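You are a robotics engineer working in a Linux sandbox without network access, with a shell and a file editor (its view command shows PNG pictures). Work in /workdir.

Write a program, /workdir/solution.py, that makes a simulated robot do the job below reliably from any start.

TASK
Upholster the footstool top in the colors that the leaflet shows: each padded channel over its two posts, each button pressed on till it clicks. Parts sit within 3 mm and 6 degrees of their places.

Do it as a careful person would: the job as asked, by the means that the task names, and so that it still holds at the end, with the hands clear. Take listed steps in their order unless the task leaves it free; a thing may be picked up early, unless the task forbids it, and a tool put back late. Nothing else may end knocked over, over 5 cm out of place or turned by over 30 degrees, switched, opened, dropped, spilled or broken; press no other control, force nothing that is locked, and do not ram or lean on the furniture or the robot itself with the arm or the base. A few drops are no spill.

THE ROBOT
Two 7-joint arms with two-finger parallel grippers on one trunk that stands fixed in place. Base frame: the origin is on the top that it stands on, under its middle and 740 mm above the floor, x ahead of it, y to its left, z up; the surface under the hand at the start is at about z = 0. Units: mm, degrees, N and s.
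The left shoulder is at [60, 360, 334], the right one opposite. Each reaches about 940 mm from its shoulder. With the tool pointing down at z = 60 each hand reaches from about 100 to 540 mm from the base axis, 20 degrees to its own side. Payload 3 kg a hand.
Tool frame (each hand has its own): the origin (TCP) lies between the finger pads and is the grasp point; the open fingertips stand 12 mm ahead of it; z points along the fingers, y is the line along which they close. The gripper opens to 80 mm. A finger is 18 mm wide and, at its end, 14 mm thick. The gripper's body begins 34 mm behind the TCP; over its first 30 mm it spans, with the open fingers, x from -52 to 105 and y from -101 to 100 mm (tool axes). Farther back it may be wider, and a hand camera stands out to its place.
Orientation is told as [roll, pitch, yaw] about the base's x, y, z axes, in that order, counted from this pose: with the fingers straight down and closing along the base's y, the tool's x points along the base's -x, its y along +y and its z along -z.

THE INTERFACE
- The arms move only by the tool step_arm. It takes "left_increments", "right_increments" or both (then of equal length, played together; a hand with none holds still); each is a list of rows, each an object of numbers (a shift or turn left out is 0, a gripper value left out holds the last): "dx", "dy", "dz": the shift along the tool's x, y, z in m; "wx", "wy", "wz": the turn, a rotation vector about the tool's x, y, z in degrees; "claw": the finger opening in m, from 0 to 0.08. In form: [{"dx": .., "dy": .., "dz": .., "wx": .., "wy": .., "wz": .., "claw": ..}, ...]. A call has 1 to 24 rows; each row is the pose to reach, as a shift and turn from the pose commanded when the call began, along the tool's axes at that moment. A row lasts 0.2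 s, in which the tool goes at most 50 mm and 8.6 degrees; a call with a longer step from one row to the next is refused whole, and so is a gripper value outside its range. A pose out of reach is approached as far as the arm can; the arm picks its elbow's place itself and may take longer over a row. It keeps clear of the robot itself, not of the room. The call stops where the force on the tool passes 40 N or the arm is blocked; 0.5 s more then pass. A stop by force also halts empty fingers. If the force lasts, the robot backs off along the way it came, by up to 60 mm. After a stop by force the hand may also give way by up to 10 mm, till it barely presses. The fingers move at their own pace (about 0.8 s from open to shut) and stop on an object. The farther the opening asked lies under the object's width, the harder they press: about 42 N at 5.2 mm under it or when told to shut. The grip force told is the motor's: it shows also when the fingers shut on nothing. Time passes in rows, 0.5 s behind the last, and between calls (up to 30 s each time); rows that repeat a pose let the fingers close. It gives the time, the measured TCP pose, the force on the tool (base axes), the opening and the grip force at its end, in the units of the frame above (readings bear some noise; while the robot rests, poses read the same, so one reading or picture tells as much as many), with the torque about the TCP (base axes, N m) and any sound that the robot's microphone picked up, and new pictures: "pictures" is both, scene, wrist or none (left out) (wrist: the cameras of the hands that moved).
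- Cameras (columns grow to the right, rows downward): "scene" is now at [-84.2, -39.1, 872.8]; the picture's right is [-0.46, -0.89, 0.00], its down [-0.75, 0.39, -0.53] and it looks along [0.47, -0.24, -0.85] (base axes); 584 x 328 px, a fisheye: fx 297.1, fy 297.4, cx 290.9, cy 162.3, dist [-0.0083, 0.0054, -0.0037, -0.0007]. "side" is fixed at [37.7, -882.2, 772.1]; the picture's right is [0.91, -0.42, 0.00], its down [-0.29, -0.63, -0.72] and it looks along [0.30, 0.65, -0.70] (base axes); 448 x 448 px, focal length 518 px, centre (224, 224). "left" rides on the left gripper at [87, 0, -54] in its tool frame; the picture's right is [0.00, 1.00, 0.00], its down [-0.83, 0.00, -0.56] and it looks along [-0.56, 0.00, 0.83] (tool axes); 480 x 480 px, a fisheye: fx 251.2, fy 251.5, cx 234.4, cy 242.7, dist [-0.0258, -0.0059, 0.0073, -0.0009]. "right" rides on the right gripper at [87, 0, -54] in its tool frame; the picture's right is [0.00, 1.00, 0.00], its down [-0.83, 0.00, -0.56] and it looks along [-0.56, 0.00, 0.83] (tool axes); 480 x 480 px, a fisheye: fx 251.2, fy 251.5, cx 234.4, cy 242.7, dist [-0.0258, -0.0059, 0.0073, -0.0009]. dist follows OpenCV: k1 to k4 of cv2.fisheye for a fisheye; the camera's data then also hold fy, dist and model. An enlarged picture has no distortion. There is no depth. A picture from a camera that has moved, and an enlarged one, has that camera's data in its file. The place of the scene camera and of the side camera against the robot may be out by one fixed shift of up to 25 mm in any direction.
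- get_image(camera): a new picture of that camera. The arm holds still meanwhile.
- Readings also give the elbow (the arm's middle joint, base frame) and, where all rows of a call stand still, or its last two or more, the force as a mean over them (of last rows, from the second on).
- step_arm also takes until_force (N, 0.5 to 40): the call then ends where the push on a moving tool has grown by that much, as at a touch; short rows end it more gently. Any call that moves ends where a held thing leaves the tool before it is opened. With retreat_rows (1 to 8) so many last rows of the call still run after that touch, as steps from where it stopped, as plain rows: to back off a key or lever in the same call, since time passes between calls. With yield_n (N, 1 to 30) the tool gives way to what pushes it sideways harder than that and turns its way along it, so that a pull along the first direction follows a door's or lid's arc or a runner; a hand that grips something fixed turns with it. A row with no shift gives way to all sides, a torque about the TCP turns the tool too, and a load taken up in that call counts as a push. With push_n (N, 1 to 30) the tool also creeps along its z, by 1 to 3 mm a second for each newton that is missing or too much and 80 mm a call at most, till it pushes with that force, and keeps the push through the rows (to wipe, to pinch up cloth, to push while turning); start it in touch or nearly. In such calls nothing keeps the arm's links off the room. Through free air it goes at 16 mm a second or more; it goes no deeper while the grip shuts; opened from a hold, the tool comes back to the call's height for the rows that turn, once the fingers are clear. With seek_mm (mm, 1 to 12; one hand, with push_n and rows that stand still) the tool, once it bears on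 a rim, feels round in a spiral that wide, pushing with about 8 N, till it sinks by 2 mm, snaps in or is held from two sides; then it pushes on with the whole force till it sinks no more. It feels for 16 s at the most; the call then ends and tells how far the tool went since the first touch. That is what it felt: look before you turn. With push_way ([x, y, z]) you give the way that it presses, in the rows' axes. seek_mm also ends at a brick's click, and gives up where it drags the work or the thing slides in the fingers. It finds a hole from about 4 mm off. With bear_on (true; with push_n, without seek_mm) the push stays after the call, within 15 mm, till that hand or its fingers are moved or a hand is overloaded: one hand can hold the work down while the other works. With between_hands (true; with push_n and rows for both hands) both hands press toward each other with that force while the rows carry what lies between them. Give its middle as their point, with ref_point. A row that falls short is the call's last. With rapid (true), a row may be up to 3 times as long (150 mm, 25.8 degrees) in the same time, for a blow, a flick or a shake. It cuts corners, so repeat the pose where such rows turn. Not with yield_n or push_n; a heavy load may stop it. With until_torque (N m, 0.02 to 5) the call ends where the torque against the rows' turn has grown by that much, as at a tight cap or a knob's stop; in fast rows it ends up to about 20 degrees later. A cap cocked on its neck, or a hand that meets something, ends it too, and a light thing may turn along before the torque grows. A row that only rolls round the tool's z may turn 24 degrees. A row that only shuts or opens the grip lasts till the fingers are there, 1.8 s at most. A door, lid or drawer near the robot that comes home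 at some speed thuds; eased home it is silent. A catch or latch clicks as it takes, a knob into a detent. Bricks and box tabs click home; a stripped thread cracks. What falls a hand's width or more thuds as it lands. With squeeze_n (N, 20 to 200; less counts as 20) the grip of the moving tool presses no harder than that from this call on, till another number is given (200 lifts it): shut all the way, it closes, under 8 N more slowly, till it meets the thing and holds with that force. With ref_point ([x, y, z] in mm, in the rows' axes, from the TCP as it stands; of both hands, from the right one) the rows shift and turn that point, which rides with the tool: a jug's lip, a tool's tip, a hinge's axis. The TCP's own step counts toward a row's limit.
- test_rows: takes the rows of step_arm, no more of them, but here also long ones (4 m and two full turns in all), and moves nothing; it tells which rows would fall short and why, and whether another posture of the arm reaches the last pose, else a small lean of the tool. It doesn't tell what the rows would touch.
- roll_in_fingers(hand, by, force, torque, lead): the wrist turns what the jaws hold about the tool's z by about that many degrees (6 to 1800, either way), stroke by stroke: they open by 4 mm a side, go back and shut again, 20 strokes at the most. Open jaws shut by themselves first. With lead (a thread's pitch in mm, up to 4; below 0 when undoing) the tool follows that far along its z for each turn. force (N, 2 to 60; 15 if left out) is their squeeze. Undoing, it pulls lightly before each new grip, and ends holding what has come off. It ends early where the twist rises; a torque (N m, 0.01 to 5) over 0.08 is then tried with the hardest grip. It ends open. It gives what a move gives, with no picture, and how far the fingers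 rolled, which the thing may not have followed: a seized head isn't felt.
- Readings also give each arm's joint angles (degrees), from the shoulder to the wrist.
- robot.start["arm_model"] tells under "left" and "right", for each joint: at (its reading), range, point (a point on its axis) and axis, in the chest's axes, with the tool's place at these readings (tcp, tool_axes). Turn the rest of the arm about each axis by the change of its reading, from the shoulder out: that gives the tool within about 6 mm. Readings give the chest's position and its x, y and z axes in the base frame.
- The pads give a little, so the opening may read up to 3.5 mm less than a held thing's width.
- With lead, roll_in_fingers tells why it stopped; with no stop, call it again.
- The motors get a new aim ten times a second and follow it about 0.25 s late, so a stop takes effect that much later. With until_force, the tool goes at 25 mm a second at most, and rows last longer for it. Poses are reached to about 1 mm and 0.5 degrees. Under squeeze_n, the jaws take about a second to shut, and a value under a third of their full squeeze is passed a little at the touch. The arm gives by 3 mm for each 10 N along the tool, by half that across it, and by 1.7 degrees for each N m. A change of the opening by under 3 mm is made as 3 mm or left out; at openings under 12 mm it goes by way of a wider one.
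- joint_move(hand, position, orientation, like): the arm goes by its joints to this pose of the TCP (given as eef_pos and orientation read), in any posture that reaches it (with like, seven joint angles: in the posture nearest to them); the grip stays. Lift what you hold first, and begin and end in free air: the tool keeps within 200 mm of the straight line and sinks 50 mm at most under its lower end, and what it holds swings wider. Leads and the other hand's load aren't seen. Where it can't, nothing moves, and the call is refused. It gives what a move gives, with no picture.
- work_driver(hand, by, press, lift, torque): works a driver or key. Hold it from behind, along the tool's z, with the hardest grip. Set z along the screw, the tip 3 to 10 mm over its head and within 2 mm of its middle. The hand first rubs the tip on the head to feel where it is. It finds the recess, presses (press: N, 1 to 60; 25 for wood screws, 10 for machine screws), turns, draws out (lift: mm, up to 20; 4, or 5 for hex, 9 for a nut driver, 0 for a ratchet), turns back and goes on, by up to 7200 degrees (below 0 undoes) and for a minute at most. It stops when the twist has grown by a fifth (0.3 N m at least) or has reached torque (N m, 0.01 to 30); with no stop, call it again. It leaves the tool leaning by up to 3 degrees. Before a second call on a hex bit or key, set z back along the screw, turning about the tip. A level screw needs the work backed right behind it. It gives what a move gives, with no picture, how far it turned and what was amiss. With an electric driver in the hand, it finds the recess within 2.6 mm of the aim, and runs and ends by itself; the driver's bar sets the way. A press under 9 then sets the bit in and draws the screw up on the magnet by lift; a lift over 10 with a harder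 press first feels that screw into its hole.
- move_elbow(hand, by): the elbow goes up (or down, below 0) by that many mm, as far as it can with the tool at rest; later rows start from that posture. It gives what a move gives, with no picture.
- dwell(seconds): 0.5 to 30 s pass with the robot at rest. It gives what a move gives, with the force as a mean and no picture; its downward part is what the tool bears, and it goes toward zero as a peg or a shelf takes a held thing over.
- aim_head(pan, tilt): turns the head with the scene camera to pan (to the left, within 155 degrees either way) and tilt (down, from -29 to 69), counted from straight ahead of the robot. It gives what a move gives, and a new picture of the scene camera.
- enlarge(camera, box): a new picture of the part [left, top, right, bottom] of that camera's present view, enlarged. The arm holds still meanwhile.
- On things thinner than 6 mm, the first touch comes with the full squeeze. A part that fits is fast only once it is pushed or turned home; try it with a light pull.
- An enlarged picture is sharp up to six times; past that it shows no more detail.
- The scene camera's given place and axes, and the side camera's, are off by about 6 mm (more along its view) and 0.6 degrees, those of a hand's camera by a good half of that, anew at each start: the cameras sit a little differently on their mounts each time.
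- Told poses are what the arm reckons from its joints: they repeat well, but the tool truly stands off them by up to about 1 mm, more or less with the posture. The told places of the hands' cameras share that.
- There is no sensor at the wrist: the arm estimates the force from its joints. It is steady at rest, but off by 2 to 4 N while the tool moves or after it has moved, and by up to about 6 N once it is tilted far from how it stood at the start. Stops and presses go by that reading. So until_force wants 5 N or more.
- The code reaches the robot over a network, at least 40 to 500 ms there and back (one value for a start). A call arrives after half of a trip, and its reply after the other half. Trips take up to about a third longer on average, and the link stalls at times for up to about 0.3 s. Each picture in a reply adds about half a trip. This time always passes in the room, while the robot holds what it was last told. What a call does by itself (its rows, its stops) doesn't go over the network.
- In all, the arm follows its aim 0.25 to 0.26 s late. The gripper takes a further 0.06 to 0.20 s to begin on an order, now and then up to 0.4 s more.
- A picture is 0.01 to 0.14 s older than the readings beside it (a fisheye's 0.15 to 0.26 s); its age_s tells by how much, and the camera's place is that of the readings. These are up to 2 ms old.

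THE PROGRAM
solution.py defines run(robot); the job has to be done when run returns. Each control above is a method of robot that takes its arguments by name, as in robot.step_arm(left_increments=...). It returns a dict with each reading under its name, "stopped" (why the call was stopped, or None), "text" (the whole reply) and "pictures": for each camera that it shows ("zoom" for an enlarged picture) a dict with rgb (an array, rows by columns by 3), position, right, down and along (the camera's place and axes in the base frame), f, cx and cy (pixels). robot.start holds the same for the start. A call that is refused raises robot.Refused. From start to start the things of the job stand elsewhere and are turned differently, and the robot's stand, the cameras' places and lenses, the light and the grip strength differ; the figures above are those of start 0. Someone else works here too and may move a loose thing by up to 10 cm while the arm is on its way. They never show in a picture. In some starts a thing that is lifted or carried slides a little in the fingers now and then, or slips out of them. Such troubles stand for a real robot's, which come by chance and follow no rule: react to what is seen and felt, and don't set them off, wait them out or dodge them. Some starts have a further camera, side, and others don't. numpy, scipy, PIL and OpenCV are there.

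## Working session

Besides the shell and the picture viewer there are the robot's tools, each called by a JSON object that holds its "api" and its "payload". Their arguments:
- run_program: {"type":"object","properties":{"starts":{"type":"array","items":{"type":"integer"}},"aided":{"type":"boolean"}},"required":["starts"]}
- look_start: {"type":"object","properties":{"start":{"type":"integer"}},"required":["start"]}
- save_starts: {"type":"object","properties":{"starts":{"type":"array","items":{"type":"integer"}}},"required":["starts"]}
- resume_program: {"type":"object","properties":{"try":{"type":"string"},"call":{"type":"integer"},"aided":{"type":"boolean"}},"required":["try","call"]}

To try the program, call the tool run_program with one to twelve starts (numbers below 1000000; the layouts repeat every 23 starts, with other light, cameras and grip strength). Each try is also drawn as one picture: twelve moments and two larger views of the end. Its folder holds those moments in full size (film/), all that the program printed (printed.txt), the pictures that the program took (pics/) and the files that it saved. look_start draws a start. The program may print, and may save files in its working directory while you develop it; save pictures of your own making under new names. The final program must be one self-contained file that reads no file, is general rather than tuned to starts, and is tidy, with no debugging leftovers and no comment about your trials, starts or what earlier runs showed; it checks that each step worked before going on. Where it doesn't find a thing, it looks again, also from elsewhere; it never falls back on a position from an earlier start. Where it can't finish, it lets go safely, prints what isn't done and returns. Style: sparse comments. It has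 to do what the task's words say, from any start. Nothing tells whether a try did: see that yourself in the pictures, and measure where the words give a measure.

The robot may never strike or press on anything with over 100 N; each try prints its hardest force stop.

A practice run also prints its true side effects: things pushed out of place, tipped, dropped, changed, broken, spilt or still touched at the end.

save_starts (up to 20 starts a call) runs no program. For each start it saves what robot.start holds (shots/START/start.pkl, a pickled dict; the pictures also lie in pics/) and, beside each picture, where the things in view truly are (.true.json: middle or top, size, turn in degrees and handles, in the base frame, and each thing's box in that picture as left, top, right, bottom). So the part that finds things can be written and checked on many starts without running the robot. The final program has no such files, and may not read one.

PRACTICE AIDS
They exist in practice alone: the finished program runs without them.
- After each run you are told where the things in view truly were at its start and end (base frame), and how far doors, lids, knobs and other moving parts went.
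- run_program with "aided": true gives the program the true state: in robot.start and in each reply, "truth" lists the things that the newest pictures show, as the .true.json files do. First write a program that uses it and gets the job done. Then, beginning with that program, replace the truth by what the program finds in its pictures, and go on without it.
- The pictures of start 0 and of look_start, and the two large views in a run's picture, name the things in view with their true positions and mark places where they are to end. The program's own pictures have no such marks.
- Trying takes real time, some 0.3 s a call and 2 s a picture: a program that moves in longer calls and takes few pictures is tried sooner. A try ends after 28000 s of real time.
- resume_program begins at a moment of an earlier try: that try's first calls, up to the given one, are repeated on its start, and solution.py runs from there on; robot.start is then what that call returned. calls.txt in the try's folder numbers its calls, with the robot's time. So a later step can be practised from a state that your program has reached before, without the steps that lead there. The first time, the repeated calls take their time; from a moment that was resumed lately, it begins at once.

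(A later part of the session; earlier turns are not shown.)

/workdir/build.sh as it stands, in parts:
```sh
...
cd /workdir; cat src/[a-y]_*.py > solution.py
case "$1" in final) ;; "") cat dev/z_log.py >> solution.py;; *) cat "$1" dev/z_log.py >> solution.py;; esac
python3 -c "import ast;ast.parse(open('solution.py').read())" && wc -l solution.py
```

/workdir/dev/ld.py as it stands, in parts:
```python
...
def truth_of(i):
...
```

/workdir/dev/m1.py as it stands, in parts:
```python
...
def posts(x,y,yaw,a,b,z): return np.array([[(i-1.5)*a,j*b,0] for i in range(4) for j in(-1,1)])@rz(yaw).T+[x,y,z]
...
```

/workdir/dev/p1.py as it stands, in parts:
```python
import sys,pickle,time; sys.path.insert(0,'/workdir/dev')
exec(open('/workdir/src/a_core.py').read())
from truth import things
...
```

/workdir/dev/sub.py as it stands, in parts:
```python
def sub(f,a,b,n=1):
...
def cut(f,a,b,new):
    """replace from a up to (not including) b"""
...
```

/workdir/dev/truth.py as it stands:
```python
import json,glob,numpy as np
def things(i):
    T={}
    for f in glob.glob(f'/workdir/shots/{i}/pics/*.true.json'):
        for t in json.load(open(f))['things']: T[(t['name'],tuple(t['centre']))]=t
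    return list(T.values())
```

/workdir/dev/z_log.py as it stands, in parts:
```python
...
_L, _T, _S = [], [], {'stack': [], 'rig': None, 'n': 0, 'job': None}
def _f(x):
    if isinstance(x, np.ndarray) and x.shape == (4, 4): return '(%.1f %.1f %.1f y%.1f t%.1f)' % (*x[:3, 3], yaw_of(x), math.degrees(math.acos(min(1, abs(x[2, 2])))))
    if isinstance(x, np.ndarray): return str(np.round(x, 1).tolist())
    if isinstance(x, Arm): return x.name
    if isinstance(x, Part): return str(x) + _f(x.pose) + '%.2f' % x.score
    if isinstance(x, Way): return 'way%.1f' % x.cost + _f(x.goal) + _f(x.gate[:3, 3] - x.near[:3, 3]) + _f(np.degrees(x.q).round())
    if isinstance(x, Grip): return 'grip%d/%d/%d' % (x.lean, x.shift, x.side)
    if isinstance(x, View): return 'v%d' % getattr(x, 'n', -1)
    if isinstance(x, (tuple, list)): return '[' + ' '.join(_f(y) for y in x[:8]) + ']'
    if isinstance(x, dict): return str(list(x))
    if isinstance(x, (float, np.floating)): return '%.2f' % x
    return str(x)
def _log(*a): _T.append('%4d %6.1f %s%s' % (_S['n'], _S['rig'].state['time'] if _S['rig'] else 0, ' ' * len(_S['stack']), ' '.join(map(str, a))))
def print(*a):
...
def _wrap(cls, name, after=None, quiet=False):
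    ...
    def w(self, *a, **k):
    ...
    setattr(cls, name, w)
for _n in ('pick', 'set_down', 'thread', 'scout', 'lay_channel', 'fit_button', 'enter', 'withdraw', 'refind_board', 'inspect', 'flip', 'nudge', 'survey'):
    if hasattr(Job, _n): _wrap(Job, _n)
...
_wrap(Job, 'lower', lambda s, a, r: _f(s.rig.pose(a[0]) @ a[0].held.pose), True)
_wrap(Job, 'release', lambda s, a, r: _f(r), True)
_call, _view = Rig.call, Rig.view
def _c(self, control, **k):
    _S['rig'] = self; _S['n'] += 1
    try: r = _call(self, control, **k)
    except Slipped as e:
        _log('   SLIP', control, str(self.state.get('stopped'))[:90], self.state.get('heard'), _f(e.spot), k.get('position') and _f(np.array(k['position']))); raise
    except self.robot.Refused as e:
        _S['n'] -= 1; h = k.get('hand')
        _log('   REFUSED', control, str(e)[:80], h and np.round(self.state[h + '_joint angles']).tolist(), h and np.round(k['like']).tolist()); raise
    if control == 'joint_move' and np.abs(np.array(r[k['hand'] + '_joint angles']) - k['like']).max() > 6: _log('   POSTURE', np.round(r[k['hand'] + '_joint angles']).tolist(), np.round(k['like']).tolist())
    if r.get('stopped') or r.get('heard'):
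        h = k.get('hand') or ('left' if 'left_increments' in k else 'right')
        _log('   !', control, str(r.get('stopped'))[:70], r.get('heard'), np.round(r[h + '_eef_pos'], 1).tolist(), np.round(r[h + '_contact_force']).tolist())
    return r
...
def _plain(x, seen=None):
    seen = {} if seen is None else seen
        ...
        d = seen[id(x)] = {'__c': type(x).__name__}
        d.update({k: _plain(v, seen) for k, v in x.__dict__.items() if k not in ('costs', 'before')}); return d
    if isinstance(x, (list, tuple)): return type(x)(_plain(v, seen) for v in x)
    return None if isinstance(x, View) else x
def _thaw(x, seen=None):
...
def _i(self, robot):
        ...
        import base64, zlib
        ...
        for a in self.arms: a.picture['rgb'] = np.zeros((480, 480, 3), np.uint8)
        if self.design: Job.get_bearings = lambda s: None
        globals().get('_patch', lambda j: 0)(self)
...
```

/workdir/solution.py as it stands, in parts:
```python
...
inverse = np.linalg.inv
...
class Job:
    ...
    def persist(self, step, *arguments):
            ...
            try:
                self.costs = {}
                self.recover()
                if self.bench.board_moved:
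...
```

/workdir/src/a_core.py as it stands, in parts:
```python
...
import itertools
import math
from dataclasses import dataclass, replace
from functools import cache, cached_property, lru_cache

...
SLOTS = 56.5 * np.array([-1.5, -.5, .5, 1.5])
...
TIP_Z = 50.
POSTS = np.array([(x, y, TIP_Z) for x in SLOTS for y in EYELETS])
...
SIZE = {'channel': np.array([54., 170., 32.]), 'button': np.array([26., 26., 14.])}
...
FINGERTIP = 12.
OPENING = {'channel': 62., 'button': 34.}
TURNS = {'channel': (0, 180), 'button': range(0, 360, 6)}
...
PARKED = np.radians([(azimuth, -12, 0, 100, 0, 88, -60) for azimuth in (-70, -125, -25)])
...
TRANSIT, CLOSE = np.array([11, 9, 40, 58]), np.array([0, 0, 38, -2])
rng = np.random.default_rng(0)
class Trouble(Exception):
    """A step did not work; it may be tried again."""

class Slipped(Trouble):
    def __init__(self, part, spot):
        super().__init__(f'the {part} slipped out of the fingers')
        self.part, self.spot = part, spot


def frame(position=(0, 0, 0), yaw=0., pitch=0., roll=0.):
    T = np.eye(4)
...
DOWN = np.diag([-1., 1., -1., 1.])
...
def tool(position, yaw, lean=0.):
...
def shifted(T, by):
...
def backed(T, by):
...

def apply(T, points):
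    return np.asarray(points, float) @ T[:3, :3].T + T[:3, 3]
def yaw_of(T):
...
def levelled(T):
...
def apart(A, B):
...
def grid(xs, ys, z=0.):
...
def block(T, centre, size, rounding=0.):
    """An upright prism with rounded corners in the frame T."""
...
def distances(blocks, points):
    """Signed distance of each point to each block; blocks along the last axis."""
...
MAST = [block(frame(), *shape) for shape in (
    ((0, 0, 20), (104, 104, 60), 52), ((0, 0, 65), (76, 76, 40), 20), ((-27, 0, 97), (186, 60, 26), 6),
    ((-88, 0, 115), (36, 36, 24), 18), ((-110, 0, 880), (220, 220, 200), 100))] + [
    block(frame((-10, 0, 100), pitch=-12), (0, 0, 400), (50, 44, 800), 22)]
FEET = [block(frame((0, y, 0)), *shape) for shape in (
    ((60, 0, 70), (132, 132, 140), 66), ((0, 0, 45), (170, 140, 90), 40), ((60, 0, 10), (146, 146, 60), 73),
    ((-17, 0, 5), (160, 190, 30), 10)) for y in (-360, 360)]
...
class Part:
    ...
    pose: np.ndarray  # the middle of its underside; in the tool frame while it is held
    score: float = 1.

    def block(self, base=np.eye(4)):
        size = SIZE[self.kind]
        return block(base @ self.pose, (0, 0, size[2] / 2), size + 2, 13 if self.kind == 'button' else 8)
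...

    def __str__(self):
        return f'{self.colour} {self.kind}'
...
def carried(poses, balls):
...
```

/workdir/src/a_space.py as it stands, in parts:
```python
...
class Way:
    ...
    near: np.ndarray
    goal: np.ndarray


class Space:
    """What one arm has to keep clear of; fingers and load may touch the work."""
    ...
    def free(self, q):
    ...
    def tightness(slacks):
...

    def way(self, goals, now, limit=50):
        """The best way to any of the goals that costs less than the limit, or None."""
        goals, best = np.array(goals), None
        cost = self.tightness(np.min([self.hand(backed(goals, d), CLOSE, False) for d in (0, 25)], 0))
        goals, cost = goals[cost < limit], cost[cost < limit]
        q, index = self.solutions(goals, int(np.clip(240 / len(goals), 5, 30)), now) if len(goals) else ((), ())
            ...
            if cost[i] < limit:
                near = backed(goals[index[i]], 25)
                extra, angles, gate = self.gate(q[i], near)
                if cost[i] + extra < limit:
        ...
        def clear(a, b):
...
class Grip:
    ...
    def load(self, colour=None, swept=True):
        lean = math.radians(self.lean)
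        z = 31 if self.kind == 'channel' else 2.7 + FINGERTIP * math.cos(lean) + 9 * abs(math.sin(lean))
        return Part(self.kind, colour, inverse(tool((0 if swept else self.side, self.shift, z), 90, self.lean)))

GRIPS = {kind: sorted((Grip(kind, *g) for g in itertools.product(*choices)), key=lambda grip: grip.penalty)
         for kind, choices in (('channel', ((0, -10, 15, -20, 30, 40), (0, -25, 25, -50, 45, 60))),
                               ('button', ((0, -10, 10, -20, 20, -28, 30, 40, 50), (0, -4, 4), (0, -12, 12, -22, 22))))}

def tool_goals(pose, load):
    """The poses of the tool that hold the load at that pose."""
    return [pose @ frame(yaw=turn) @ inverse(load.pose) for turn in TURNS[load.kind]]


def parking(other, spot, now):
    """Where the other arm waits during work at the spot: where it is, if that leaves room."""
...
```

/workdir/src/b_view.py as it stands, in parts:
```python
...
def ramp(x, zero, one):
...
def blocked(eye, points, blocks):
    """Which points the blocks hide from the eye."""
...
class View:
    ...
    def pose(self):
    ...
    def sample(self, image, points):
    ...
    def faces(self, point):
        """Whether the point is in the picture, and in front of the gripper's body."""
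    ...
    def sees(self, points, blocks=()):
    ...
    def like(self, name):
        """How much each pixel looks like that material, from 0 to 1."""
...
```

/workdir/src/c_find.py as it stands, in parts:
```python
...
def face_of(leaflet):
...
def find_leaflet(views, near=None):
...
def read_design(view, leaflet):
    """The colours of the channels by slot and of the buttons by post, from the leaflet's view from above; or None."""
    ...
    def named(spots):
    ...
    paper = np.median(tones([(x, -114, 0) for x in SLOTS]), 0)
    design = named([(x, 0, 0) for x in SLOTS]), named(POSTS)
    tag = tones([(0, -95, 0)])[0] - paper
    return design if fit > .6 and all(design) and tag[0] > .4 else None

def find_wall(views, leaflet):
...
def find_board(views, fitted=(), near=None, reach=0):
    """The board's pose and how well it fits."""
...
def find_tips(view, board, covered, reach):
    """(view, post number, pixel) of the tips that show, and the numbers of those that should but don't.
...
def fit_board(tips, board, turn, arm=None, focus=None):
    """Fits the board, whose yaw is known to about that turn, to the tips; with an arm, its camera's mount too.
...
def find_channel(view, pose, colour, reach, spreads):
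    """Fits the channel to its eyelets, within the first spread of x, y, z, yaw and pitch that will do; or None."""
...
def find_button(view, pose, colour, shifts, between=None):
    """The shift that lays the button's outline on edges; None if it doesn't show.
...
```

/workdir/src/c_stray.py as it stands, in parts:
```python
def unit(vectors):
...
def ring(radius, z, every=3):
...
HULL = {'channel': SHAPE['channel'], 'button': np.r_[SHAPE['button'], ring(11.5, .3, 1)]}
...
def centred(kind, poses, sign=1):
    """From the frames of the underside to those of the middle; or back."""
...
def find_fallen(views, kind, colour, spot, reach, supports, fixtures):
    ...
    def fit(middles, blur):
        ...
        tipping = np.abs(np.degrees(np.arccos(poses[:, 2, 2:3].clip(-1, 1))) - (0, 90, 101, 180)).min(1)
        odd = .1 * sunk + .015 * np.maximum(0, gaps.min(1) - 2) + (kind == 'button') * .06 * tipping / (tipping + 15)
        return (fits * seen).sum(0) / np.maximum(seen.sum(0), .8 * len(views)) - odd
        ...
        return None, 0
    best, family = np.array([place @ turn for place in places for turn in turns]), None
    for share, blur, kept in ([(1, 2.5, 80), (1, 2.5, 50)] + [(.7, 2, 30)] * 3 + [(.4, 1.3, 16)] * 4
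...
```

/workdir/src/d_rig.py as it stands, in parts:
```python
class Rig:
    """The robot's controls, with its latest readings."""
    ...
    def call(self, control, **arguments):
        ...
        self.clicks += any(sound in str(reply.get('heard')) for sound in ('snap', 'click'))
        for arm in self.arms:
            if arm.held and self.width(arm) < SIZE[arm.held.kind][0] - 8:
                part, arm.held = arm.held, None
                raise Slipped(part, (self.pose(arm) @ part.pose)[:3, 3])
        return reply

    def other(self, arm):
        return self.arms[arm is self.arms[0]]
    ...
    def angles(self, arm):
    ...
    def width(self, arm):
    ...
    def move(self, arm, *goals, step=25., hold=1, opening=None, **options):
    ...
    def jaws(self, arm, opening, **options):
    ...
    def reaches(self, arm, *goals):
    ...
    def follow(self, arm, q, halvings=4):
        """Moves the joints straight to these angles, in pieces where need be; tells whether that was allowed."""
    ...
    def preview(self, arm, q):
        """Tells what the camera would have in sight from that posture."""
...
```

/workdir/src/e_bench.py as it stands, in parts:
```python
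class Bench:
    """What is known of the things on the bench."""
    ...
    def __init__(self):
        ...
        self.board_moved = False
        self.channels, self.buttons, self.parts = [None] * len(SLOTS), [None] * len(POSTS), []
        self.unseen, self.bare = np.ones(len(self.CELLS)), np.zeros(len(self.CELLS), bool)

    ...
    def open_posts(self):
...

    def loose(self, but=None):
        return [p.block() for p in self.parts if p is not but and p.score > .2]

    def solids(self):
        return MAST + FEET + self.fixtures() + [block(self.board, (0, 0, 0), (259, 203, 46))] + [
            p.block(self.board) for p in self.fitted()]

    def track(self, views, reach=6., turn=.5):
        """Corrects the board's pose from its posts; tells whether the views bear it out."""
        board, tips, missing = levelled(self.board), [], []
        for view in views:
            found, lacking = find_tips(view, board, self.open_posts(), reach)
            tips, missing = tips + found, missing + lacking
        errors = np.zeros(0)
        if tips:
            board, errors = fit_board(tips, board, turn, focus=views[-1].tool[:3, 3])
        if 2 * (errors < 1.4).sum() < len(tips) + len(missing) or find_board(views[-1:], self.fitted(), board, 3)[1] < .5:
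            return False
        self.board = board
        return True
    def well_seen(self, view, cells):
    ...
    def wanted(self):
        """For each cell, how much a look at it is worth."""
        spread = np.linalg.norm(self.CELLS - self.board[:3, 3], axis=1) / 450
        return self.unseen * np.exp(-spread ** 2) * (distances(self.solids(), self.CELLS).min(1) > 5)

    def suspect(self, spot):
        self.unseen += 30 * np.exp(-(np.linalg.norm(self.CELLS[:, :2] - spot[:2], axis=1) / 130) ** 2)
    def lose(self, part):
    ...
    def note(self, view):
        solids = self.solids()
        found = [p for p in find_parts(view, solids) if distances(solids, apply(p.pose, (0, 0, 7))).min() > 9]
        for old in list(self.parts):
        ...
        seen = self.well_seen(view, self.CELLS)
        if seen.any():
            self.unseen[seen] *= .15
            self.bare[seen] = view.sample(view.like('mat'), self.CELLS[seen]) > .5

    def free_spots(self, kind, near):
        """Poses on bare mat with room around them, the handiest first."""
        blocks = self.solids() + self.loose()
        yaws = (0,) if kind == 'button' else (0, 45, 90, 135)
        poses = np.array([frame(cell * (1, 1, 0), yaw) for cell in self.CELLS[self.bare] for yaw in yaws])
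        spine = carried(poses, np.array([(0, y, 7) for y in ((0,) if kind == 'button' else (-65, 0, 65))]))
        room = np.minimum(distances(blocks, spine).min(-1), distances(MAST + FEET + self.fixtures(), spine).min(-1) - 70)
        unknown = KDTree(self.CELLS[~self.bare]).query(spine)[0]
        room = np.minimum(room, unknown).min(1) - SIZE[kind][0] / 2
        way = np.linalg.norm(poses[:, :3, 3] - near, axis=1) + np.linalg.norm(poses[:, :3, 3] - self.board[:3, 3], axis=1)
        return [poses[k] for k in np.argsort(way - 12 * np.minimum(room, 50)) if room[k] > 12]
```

View /workdir/v/a.png

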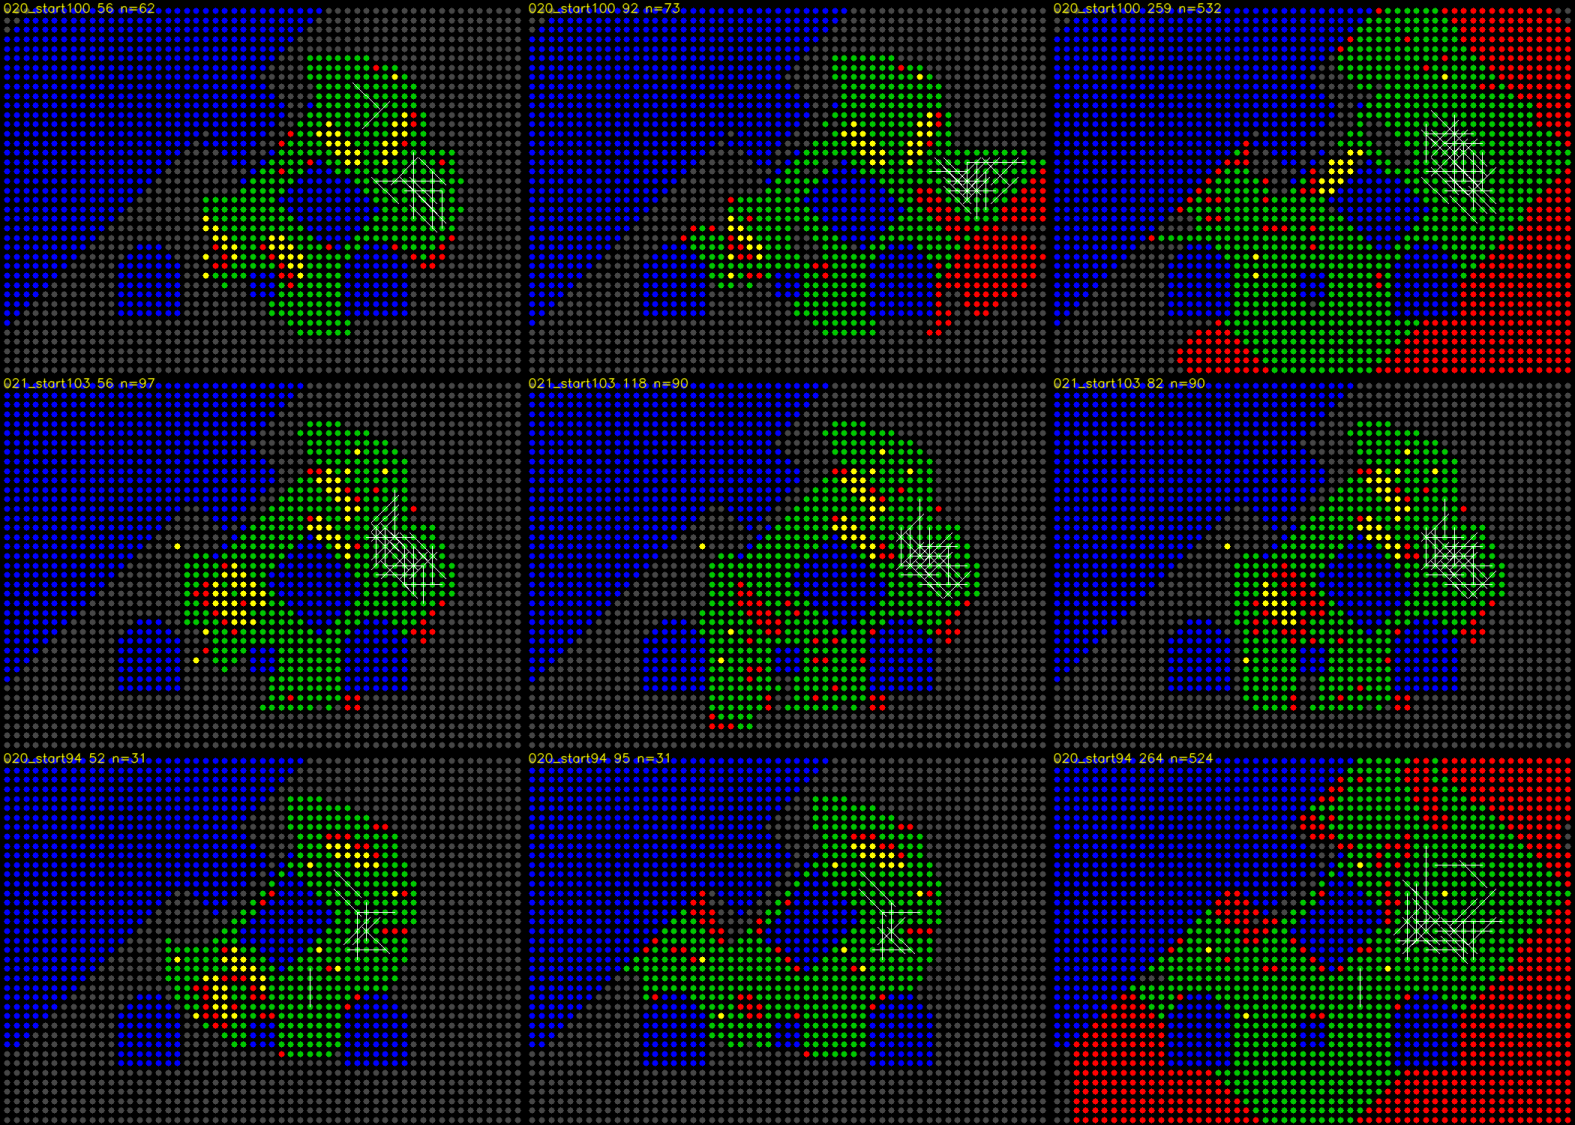

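```bash
cd /workdir && export OMP_NUM_THREADS=1 OPENBLAS_NUM_THREADS=1; grep -n -E "scout|PRINT|fit_button|lay_channel|pick |get_bearings" -A0 runs/020_start94/trace.txt | grep -v "^--" | cut -c1-170 | head -60; grep get_bearings runs/020_start94/trace.txt | cut -c200-; python3 - <<'E'
exec(open('/workdir/dev/ld.py').read())
for t in things(94%23): print(t['name'],t['centre'],t['yaw'])
E
```

```text
19:  52   87.0 get_bearings -> [(431.4 30.3 0.0 y-44.4 t0.0) (574.2 176.2 0.0 y-45.2 t0.0) (349.9 -76.2 0.0 y-42.5 t0.0)](['teal', 'cream', 'grey', 'orange'], ['cream', '
20:  52   87.0 lay_channel 0
21:  52   87.0  pick right teal channel(214.0 52.0 0.0 y140.8 t0.0)0.53 grip0/0/0 way0.1(214.0 52.0 31.0 y50.8 t0.0)[0.0, 0.0, 50.0][69.0, 8.0, -0.0, 149.0, -0.0, 23.0, 1
40:  74  133.1 lay_channel 1
41:  74  133.1  pick right cream channel(119.5 132.4 0.0 y108.4 t0.0)1.26 grip0/0/0 way0.4(119.5 132.4 31.0 y18.4 t0.0)[0.0, 0.0, 50.0][55.0, 17.0, 26.0, 138.0, -16.0, 28
62:  95  173.2 lay_channel 2
63:  95  173.2  pick right grey channel(573.0 -280.3 0.0 y151.7 t0.0)0.70 grip0/0/0 way0.1(573.0 -280.3 31.0 y61.7 t0.0)[0.0, 0.0, 50.0][9.0, 18.0, -0.0, 134.0, -0.0, 29.
84: 116  213.9 lay_channel 3
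85: 116  213.9  scout
87: 119  220.4  scout
90: 125  235.3  scout
92: 132  253.8  scout
95: 136  261.8  scout
97: 140  272.0  scout
99: 146  297.5  scout
101: 154  335.5  scout
103: 159  349.3  scout
105: 165  364.0  scout
107: 170  376.1  pick right orange channel(724.2 -366.1 0.0 y118.8 t0.0)0.86 grip0/0/0 way0.0(724.2 -366.1 31.0 y28.8 t0.0)[0.0, 0.0, 50.0][-1.0, 37.0, -0.0, 101.0, -0.0,
127: 191  413.7 fit_button 0
128: 191  413.7  pick left cream button(272.5 -193.0 0.0 y43.9 t0.0)2.06 grip0/0/0 way0.9(272.5 -193.0 14.7 y31.9 t0.0)[0.0, 0.0, 50.0][69.0, 29.0, -0.0, 118.0, 0.0, 33.0
150: 223  479.2 fit_button 1
151: 223  479.2  scout
153: 227  488.3  pick left cream button(234.0 281.3 0.0 y-179.1 t0.0)0.28 grip0/0/0 way1.7(234.0 281.3 14.7 y-59.1 t0.0)[0.0, -25.0, 55.0][-30.0, 6.0, 68.0, 161.0, 160.0,
178: 264  562.6 fit_button 2
179: 264  562.6  pick right orange button(266.9 333.8 0.0 y110.3 t0.0)2.33 grip20/0/0 way0.7(266.9 333.8 17.1 y-87.7 t20.0)[0.0, 0.0, 50.0][51.0, 45.0, 23.0, 101.0, -20.0
201: 302  667.6 fit_button 3
202: 302  667.6  pick right orange button(49.2 208.4 0.0 y21.5 t0.0)1.75 grip-20/0/0 way0.6(49.2 208.4 17.1 y123.5 t20.0)[0.0, 0.0, 50.0][71.0, 25.0, 20.0, 134.0, 25.0, 7
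222: 327  716.5 fit_button 4
223: 327  716.5  pick right teal button(202.1 -230.0 0.0 y122.5 t0.0)4.70 grip0/0/0 way1.5(202.1 -230.0 14.7 y-129.5 t0.0)[17.7, 17.7, 55.0][92.0, 8.0, -56.0, 158.0, -160
246: 358  776.4 fit_button 5
247: 358  776.4  pick right teal button(449.5 -424.8 0.0 y21.8 t0.0)1.34 grip0/0/0 way0.1(449.5 -424.8 14.7 y45.8 t0.0)[0.0, 0.0, 50.0][-9.0, 6.0, -0.0, 157.0, -0.0, 17.0
283: 396  843.9 PRINT the teal button does not go on
288: 405  861.5 fit_button 5
289: 405  861.5  pick right teal button(479.7 -240.0 0.0 y11.8 t0.0)1.00 grip0/0/0 way0.0(479.7 -240.0 14.7 y101.8 t0.0)[0.0, 0.0, 50.0][16.0, 11.0, -0.0, 149.0, -0.0, 20
311: 431  905.0 fit_button 6
312: 431  905.0  pick right grey button(531.7 -161.3 0.0 y174.7 t0.0)1.22 grip0/0/0 way0.3(531.7 -161.3 14.7 y-173.3 t0.0)[0.0, 0.0, 50.0][23.0, 19.0, -0.0, 135.0, -0.0, 
333: 456  947.8 fit_button 7
334: 456  947.8  pick right grey button(678.2 -73.9 0.0 y13.4 t0.0)0.74 grip-20/0/0 way2.1(678.2 -73.9 17.1 y115.4 t20.0)[-17.7, -17.7, 55.0][20.0, 38.0, -0.0, 99.0, 27.0
354: 485 1008.0 PRINT The footstool top is upholstered.
l', 'teal', 'grey', 'grey'])grey channel(573.0 -280.3 0.0 y151.7 t0.0)0.70 grey button(531.6 -161.1 0.0 y108.3 t0.0)0.99 teal button(450.1 -424.5 0.0 y90.5 t0.0)0.79 cream button(272.3 -192.4 0.0 y105.7 t0.0)1.44 grey button(680.9 -77.0 0.0 y85.2 t0.0)0.30 teal channel(214.0 52.0 0.0 y140.8 t0.0)0.53 teal button(202.8 -229.6 0.0 y145.5 t0.0)0.85 cream button(234.1 278.1 0.0 y13.3 t0.0)0.36 cream channel(119.1 132.0 0.0 y108.5 t0.0)0.43 orange button(50.7 208.1 0.0 y33.0 t0.0)0.37 grey button(784.5 -76.7 0.0 y52.7 t0.0)0.08 orange button(266.4 333.1 0.0 y154.2 t0.0)0.16 grey button(-216.7 -174.3 0.0 y92.4 t0.0)0.03
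footstool board [351.0, -77.0, 25.0] -43.0
padded channel [213.0, 54.0, 16.0] -40.0
padded channel [121.0, 132.0, 16.0] -72.0
padded channel [574.0, -283.0, 16.0] 152.0
padded channel [725.0, -368.0, 16.0] 118.0
covered button [273.0, -193.0, 7.0] 137.0
covered button [237.0, 275.0, 7.0] -144.0
covered button [266.0, 334.0, 7.0] -68.0
covered button [50.0, 208.0, 7.0] -175.0
covered button [202.0, -229.0, 7.0] 167.0
covered button [449.0, -426.0, 7.0] -17.0
covered button [532.0, -163.0, 7.0] 150.0
covered button [679.0, -76.0, 7.0] 65.0
leaflet [498.0, 100.0, 133.0] -44.0
wiring chart [680.0, 256.0, 195.0] 135.0
```

```bash
cd /workdir && export OMP_NUM_THREADS=1 OPENBLAS_NUM_THREADS=1; sed -n 247,310p runs/020_start94/trace.txt | cut -c1-190; python3 - <<'E'
exec(open('/workdir/dev/ld.py').read())
P=[]
for i in range(23):
    leaf,board,wall,parts=truth_of(i)
    p=np.array([q.pose[:3,3] for q in parts]); w=apply(inverse(leaf),p); 
    print(i,'x %d %d  y %d %d'%(w[:,0].min(),w[:,0].max(),w[:,1].min(),w[:,1].max()),'board',apply(inverse(leaf),board[:3,3]).round()[:2],'robot',apply(inverse(leaf),(0,0,0)).round()[:2],'maxd %d'%np.linalg.norm(p-board[:3,3],axis=1).max())
E
```

```text
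 358  776.4  pick right teal button(449.5 -424.8 0.0 y21.8 t0.0)1.34 grip0/0/0 way0.1(449.5 -424.8 14.7 y45.8 t0.0)[0.0, 0.0, 50.0][-9.0, 6.0, -0.0, 157.0, -0.0, 17.0, -55.0]
 359  778.4   enter right way0.1(449.5 -424.8 14.7 y45.8 t0.0)[0.0, 0.0, 50.0][-9.0, 6.0, -0.0, 157.0, -0.0, 17.0, -55.0]
 363  782.6    view 76 (449.4 -424.5 89.8 y45.9 t0.2)
 363  782.6   sight -> teal button(449.7 -424.5 0.0 y21.8 t0.0)2.50
 365  786.7    view 77 (449.9 -424.4 39.8 y45.9 t0.2)
 365  786.7   sight -> teal button(449.7 -425.1 0.0 y21.8 t0.0)2.50
 368  792.4   view 78 (449.2 -425.0 14.5 y45.4 t0.4)
 368  792.4   check_load -> teal button(-1.1 -0.5 14.5 y90.0 t0.0)1.00
 369  795.5  thread right (28.2 42.1 43.0 y-0.0 t0.0)
 369  795.5   enter right way0.1(399.1 -65.3 57.4 y95.2 t0.0)[0.0, 0.0, 50.0][41.0, 5.0, -0.0, 147.0, -0.0, 28.0, -54.0]
 373  799.9   view 79 (399.1 -65.5 132.2 y95.3 t0.2)
 373  799.9   check_load -> teal button(-0.5 0.0 14.5 y90.0 t0.0)1.00
 373  799.9   track -> True(350.2 -75.6 0.1 y-42.6 t0.0)
 375  804.0   view 80 (399.3 -64.1 88.8 y95.2 t0.2)
 375  804.0   check_load -> teal button(-0.6 0.0 14.5 y90.0 t0.0)1.00
 375  804.0   track -> True(350.3 -75.5 0.1 y-42.6 t0.0)
 377  809.5      ! step_arm stopped in row 6 (right hand): the force on the tool changed by as muc None [400.1, -64.6, 61.5] [-0.0, -1.0, 1.0]
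 379  811.5   view 81 (399.6 -65.1 88.3 y95.2 t0.2)
 379  811.5   check_load -> teal button(-0.6 -0.0 14.5 y90.0 t0.0)1.00
 379  811.5   track -> True(350.5 -75.5 0.1 y-42.8 t0.0)
 381  816.8      ! step_arm stopped in row 6 (right hand): the force on the tool changed by as muc None [399.5, -61.5, 63.3] [1.0, 0.0, 3.0]
 383  819.0   view 82 (400.2 -62.4 88.1 y95.2 t0.3)
 383  819.0   check_load -> teal button(-0.5 -0.0 14.5 y90.0 t0.0)1.00
 383  819.0   track -> True(350.5 -74.9 0.2 y-42.9 t0.0)
 385  824.2      ! step_arm stopped in row 6 (right hand): the force on the tool changed by as muc None [400.1, -65.2, 62.2] [0.0, -1.0, 2.0]
 387  826.4   view 83 (400.0 -66.3 88.7 y94.8 t0.3)
 387  826.4   check_load -> teal button(-0.6 0.2 14.5 y90.0 t0.0)1.00
 387  826.4   track -> True(350.5 -75.3 0.0 y-42.8 t0.0)
 389  831.4      ! step_arm stopped in row 6 (right hand): the force on the tool changed by as muc None [399.8, -60.1, 63.7] [-0.0, 0.0, 3.0]
 391  833.5   view 84 (399.6 -60.1 88.6 y95.0 t0.3)
 391  833.5   check_load -> teal button(-0.5 -0.2 14.5 y90.0 t0.0)1.00
 391  833.5   track -> True(350.2 -75.3 0.1 y-42.8 t0.0)
 393  836.6   view 85 (399.3 -64.0 88.5 y95.1 t0.4)
 393  836.6   check_load -> teal button(-0.5 0.0 14.5 y90.0 t0.0)1.00
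 393  836.6   track -> True(350.5 -75.3 0.1 y-42.8 t0.0)
 395  841.8      ! step_arm stopped in row 5 (right hand): the force on the tool changed by as muc None [400.0, -67.9, 63.9] [-1.0, 1.0, 1.0]
 396  843.9 PRINT the teal button does not go on
 397  845.6 set_down right
 397  845.6  enter right way0.0(480.1 -240.5 14.5 y102.0 t0.0)[0.0, 0.0, 50.0][16.0, 11.0, -0.0, 149.0, -0.0, 20.0, -86.0]
 401  850.2  view 86 (479.5 -239.6 90.0 y101.8 t0.1)
 404  859.3  release -> teal button(479.7 -240.0 -0.0 y11.8 t0.2)1.00
 405  861.5 fit_button 5
 405  861.5  pick right teal button(479.7 -240.0 0.0 y11.8 t0.0)1.00 grip0/0/0 way0.0(479.7 -240.0 14.7 y101.8 t0.0)[0.0, 0.0, 50.0][16.0, 11.0, -0.0, 149.0, -0.0, 20.0, -86.0]
 405  861.5   enter right way0.0(479.7 -240.0 14.7 y101.8 t0.0)[0.0, 0.0, 50.0][16.0, 11.0, -0.0, 149.0, -0.0, 20.0, -86.0]
 408  863.4    view 87 (480.6 -240.4 89.3 y101.8 t0.2)
 408  863.4   sight -> teal button(479.7 -240.2 0.0 y11.8 t0.0)2.50
 410  867.6    view 88 (479.3 -240.2 39.6 y102.3 t0.3)
 410  867.6   sight -> teal button(480.1 -240.6 0.0 y11.8 t0.0)2.50
 413  872.7   view 89 (480.1 -240.7 15.0 y101.8 t0.2)
 413  872.7   check_load -> teal button(-1.0 -0.0 15.0 y90.0 t0.0)1.00
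 414  875.9  thread right (28.2 42.1 43.0 y-0.0 t0.0)
 414  875.9   enter right way0.0(400.4 -64.5 58.1 y125.2 t0.0)[0.0, 0.0, 50.0][41.0, 5.0, -0.0, 147.0, -0.0, 28.0, -84.0]
 418  879.8   view 90 (400.0 -64.5 133.3 y125.1 t0.2)
 418  879.8   check_load -> teal button(-1.2 -0.3 15.0 y90.0 t0.0)1.00
 418  879.8   track -> True(349.8 -75.8 -0.0 y-42.5 t0.0)
 420  883.9   view 91 (400.6 -65.1 89.3 y125.6 t0.4)
 420  883.9   check_load -> teal button(-1.4 -0.5 15.0 y90.0 t0.0)1.00
 420  883.9   track -> True(350.0 -75.7 0.0 y-42.5 t0.0)
 422  889.5      ! step_arm stopped in row 7 (right hand): the force on the tool changed by as muc None [399.6, -64.9, 61.0] [-2.0, -1.0, 0.0]
 423  891.0   release -> teal button(399.1 -63.5 46.0 y35.1 t0.3)1.00
 427  897.8      ! step_arm stopped in row 6 (right hand): the force on the tool changed by as muc None [399.8, -63.7, 70.3] [-0.0, -0.0, 3.0]
 427  897.8  press -> 7 58.30
 430  903.1      ! step_arm stopped in row 8 (right hand): the force on the tool changed by as muc snap [399.7, -64.0, 69.5] [-2.0, -1.0, 1.0]
 430  903.1  press -> 12 57.50
0 x -364 412  y -327 96 board [   7. -167.] robot [-183. -463.] maxd 449
1 x -458 380  y -399 -29 board [ -46. -183.] robot [-132. -521.] maxd 437
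2 x -397 488  y -346 103 board [  17. -133.] robot [-289. -322.] maxd 473
3 x -453 428  y -306 99 board [  34. -215.] robot [-298. -309.] maxd 494
4 x -405 411  y -400 34 board [ -25. -148.] robot [-329. -329.] maxd 455
5 x -404 415  y -436 86 board [  15. -144.] robot [-136. -480.] maxd 460
6 x -403 446  y -339 113 board [   3. -123.] robot [-209. -321.] maxd 448
7 x -323 470  y -381 -19 board [  58. -131.] robot [-244. -341.] maxd 438
8 x -447 421  y -259 145 board [ -14. -241.] robot [-342. -256.] maxd 515
9 x -407 437  y -355 130 board [ -11. -130.] robot [-164. -475.] maxd 448
10 x -408 421  y -394 58 board [ -30. -282.] robot [-300. -325.] maxd 537
11 x -465 373  y -335 114 board [ -44. -277.] robot [-326. -333.] maxd 445
12 x -446 341  y -297 102 board [ -58. -125.] robot [-351. -287.] maxd 416
13 x -318 467  y -364 125 board [  67. -134.] robot [-203. -331.] maxd 416
14 x -446 429  y -353 156 board [  -9. -130.] robot [-300. -276.] maxd 441
15 x -390 464  y -332 12 board [ -11. -209.] robot [-310. -289.] maxd 475
16 x -428 297  y -434 29 board [-108. -174.] robot [-426. -304.] maxd 409
17 x -372 434  y -410 82 board [   1. -167.] robot [-305. -316.] maxd 448
18 x -463 344  y -393 76 board [ -24. -127.] robot [-331. -303.] maxd 448
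19 x -444 438  y -349 46 board [ -33. -194.] robot [-289. -313.] maxd 509
20 x -452 403  y -236 26 board [  18. -246.] robot [ -13. -520.] maxd 477
21 x -363 442  y -399 115 board [  25. -136.] robot [-295. -320.] maxd 444
22 x -386 425  y -239 20 board [   1. -262.] robot [-305. -315.] maxd 450
```

```bash
cd /workdir && export OMP_NUM_THREADS=1 OPENBLAS_NUM_THREADS=1; python3 - <<'E'
exec(open('/workdir/dev/sub.py').read())
# core
sub('src/a_core.py','''    score: float = 1.

''','''    score: float = 1.
    rescues: int = 0

''')
sub('src/a_core.py','''    def __str__(self):''','''    def distance(self, place):
        """How far its corners are from where they would be at that place."""
        corners = np.array(list(itertools.product((-.5, .5), (-.5, .5), (0, 1)))) * SIZE[self.kind]
        return min(np.linalg.norm(apply(self.pose, corners) - apply(place @ frame(yaw=turn), corners), axis=1).max()
                   for turn in TURNS[self.kind])

    def __str__(self):''')
cut('src/a_core.py','class Slipped','def frame','''class Slipped(Trouble):
    def __init__(self, part):
        super().__init__(f'the {part} slipped out of the fingers')
        self.part = part


''')
sub('src/a_core.py','''def apply(T''','''def fingertip_depth(lean):
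    """How far the fingers of a leaning tool reach below its TCP."""
    return FINGERTIP * math.cos(math.radians(lean)) + 9 * abs(math.sin(math.radians(lean)))


def apply(T''')
# space
sub('src/a_space.py','''        lean = math.radians(self.lean)
        z = 31 if self.kind == 'channel' else 2.7 + FINGERTIP * math.cos(lean) + 9 * abs(math.sin(lean))
''','''        z = 31 if self.kind == 'channel' else 2.7 + fingertip_depth(self.lean)
''')
sub('src/a_space.py','''    def way(self, goals, now, limit=50):
        """The best way to any of the goals that costs less than the limit, or None."""
        goals, best = np.array(goals), None
        cost = self.tightness(np.min([self.hand(backed(goals, d), CLOSE, False) for d in (0, 25)], 0))
''','''    def squeeze(self, goals):
        """The cost of the hand's tightness on its last stretch to each of the goals."""
        return np.concatenate([self.tightness(np.min([self.hand(backed(some, d), CLOSE, False) for d in (0, 25)], 0))
                               for some in np.array_split(goals, 1 + len(goals) // 200)])

    def way(self, goals, now, limit, stretch):
        """The best way to any of the goals that costs less than the limit, or None."""
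        best, cost = None, self.squeeze(goals)
''')
sub('src/a_space.py','''                near = backed(goals[index[i]], 25)
''','''                near = backed(goals[index[i]], stretch)
                near[2, 3] = max(near[2, 3], goals[index[i], 2, 3] + .6 * stretch)
''')
sub('src/a_space.py','''def tool_goals(pose, load):
    """The poses of the tool that hold the load at that pose."""
    return [pose @ frame(yaw=turn) @ inverse(load.pose) for turn in TURNS[load.kind]]''','''def tool_goals(pose, load, tipped=np.eye(4)):
    """The poses of the tool that hold the load at that pose, or tipped out of it."""
    return [pose @ frame(yaw=turn) @ tipped @ inverse(load.pose) for turn in TURNS[load.kind]]''')
sub('src/a_space.py','''def parking(other''','''def is_parked(q):
    return np.abs(PARKED - q).max(1).min() < .1


def parking(other''')
# rig
cut('src/d_rig.py','        for arm in self.arms:\n            if arm.held','        return reply','''        for arm in self.arms:
            if arm.held and (self.width(arm) < 10 or 'left the tool' in str(reply.get('stopped'))):
                raise Slipped(self.unhand(arm))
''')
sub('src/d_rig.py','''    def other(self, arm):''','''    def unhand(self, arm):
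        """Gives the part that the hand no longer holds, at the pose where it left."""
        part, arm.held = arm.held, None
        part.pose = self.pose(arm) @ part.pose
        return part

    def other(self, arm):''')
# stray planning
sub('src/c_stray.py',"best, family = np.array([place @ turn for place in places for turn in turns]), None","best = np.array([place @ turn for place in places for turn in turns])")
sub('src/c_stray.py',"gaps.min(1) - 2)","gaps.min(1) - .5)")
open('src/c_stray.py','a').write('''

@cache
def hold_choices(kind):
    """Poses of the tool about a part's middle; their drawbacks, and how far the fingers reach below the middle."""
    if kind == 'channel':
        choices = ((0, 180), (0, -12, 12, -24, 24, -35, 35), (0, -12, 15, -25, 30, 45),
                   (0, -25, 25, -45, 45, -64, 64), (10, 4, -2))
    else:
        choices = range(0, 360, 15), [0], (0, -12, 12, -22, -29, 25, 38, 50), (0, -4, 4), (8, 4.2, 2, 0)
    choices = np.array(list(itertools.product(*choices)), float)
    poses = [frame(yaw=turn, pitch=roll) @ tool((0, shift, fingertip_depth(lean) - depth), 90, lean)
             for turn, roll, lean, shift, depth in choices]
    _, roll, lean, shift, depth = choices.T
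    off_centre = np.abs(shift) / 50 + (10 - depth) / 7 if kind == 'channel' else np.abs(shift) / 6 + (1 - depth / 8) ** 2 * 2
    return np.array(poses), np.abs(roll) / 25 + np.abs(lean) / 40 + off_centre, depth


def holds(part):
    """Poses of the tool for taking a part that lies anyhow; their drawbacks, and the part's width between the jaws."""
    poses, drawbacks, depth = hold_choices(part.kind)
    middle, hull = centred(part.kind, part.pose), HULL[part.kind] @ part.pose[:3, :3].T
    slope = math.degrees(math.asin(np.clip(middle[2, 1], -1, 1))) * (part.kind == 'channel')
    goals = frame(middle[:3, 3], yaw_of(middle), 0, slope) @ poses
    across = np.abs(goals[:, :3, 1] @ middle[:3, :3])
    askew = np.degrees(np.arcsin(np.minimum(1, across[:, 2] if part.kind == 'button' else across[:, ::2].min(1))))
    fair = (askew < (28 if part.kind == 'button' else 46)) & (depth < middle[2, 3] - part.pose[2, 3] - hull[:, 2].min() - 2.3)
    widths = np.ptp(goals[:, :3, 1] @ hull.T, axis=1)
    return goals[fair], (drawbacks + askew / (8 if part.kind == 'button' else 14))[fair], widths[fair]


TILTS = [(lean, roll) for lean in range(-100, 101, 5) for roll in (0, -20, 20, -40, 40) if abs(lean) <= 30 or not roll]
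TILTED = np.array([frame(pitch=lean, roll=roll) @ DOWN for lean, roll in TILTS])


def uprighting(held, riding):
    """For each of the tool's tilts, the cost of letting the part go on the mat like that; and how far it would drop."""
    up = TILTED[:, 2, :3]
    balls = np.r_[riding, [(0, 0, -200, 62)]]
    spare = np.where((balls[:, 2] > -35), 1, 5)
    lowest = (up @ apply(held.pose, HULL[held.kind]).T).min(1)
    drop = np.maximum(0, lowest - (up @ balls[:, :3].T - balls[:, 3] - spare).min(1))
    left = np.degrees(np.arccos((up @ held.pose[:3, 2]).clip(-1, 1)))
    return (np.minimum(left, 130) / 35) ** 2 + 5 * ramp(left, 98, 108) + drop / 3 + np.abs(TILTS) @ (1 / 50, 1 / 20), drop


def releases(held, riding):
    """The best poses at which to let the part go, in the frame where it would come to rest; with their costs."""
    costs, drops = uprighting(held, riding)
    for k in np.argsort(costs)[:6]:
        pose = TILTED[k] @ held.pose
        pose = inverse(levelled(pose)) @ pose
        hull = apply(pose, HULL[held.kind])
        foot = hull[:, 2].argmin()
        along = HULL[held.kind][foot, 1] - hull[foot, 1] if held.kind == 'channel' else 0
        yield costs[k] - costs.min(), shifted(pose, (0, along, drops[k] - hull[foot, 2]))
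''')
# bench
sub('src/e_bench.py','''        self.channels, self.buttons, self.parts = [None] * len(SLOTS), [None] * len(POSTS), []
''','''        self.channels, self.buttons = [None] * len(SLOTS), [None] * len(POSTS)
        self.parts, self.strays = [], []  # upright on the mat; lying anyhow, with no score until they are found
''')
cut('src/e_bench.py','    def loose(','    def solids','''    def loose(self, but=None):
        return [p.block() for p in self.parts + self.strays if p is not but and p.score > .2]

    def unsure(self):
        """The room over the board that a stray part may take up."""
        return [block(self.board, (0, 0, 44), (340, 290, 88))] if any(not p.score for p in self.strays) else []

    def upset(self, part):
        """Notes that the part is somewhere near its pose, lying anyhow."""
        part.score = 0
        self.parts = [p for p in self.parts if p is not part]
        self.strays = [p for p in self.strays if p is not part] + [part]

    def accounted(self, kind, colour):
        """Whether all the parts of that sort are fitted or well seen."""
        known = [p for p in self.fitted() + self.parts if (p.kind, p.colour) == (kind, colour) and p.score > .5]
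        return len(known) >= (1 if kind == 'channel' else 2)

''')
cut('src/e_bench.py','        spread = np.linalg.norm(self.CELLS','    def suspect','''        aside = (apply(inverse(self.leaflet), self.CELLS)[:, :2] + (0, 150)) / (520, 330)
        return self.unseen * np.exp(-(aside ** 4).sum(1)) * (distances(self.solids(), self.CELLS).min(1) > 5)

''')
sub('src/e_bench.py','''        solids = self.solids()
        found''','''        solids = self.solids() + [p.block() for p in self.strays if p.score]
        found''')
cut('src/e_bench.py','        if seen.any():',None,'''        self.unseen[seen] *= .15
        seen[seen] = ~blocked(view.eye, self.CELLS[seen], self.loose())
        if seen.any():
            self.bare[seen] = view.sample(view.like('mat'), self.CELLS[seen] * (1, 1, 0)) > .5

    def take(self, part):
        self.parts.remove(part)
        self.bare |= distances([part.block()], self.CELLS)[:, 0] < 25

    def free_spots(self, kind, near):
        """Poses on bare mat with room around them, the handiest first."""
        turns = [frame(yaw=yaw) for yaw in range(0, 180, 30 if kind == 'channel' else 180)]
        poses = np.array([shifted(turn, cell * (1, 1, 0)) for cell in self.CELLS[self.bare] for turn in turns])
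        spine = carried(poses, np.array([(0, y, 7) for y in ((0,) if kind == 'button' else (-65, 0, 65))]))
        unknown = KDTree(self.CELLS[~self.bare]).query(spine)[0] + 8
        room = np.minimum(distances(self.solids() + self.loose(), spine).min(-1), unknown).min(1) - SIZE[kind][0] / 2
        middles = poses[:, :3, 3]
        open_air = distances(MAST + FEET + self.fixtures(), middles + (0, 0, 60)).min(1)
        way = np.linalg.norm(middles - near, axis=1) + np.linalg.norm(middles - self.board[:3, 3], axis=1)
        chosen = []
        for k in np.argsort(way - 12 * np.minimum(room, 50) - 4 * np.minimum(open_air, 200)):
            if room[k] > 12 and len(chosen) < 40 and all(np.abs(spine[k] - spine[j]).max() > 50 for j in chosen):
                chosen.append(k)
        return poses[chosen]
''')
E
cat > src/f_job.py <<'E'


class Pilot:
    """Moves the arms about, clear of what is on the bench."""

    def __init__(self, robot):
        self.rig, self.bench = Rig(robot), Bench()
        self.arms = self.rig.arms
        self.barred = []

    def space(self, arm, spot=None, opening=None, load=None, taking=None, placing=False):
        """With a spot, the other arm is taken to be parked for work there."""
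        rig, bench, other = self.rig, self.bench, self.rig.other(arm)
        q = rig.angles(other) if spot is None else parking(other, spot, rig.angles(other))
        centres, radii = other.balls(q[None], other.riding(rig.width(other), other.held))
        blocks, work = bench.fixtures() + bench.loose(taking) + bench.unsure(), bench.work()
        if not placing:
            blocks, work = blocks + work, [taking.block()] if taking else []
        return Space(arm, blocks, (centres[0], radii), opening or rig.width(arm), load or arm.held, work)

    def way(self, arm, goals, load, opening, limit=50, stretch=25, **purpose):
        goals = np.array([goal for goal in goals if not any(
            arm is who and apart(goal, T) < 30 and np.abs(goal - T)[:3, :3].max() < .2 for who, T in self.barred)])
        if len(goals):
            spot = goals[:, :3, 3].mean(0)
            way = self.space(arm, spot, opening, load, **purpose).way(goals, self.rig.angles(arm), limit, stretch)
            return way and replace(way, spot=spot)

    def leave(self, arm):
        """Back out to free air."""
        if arm.way_out:
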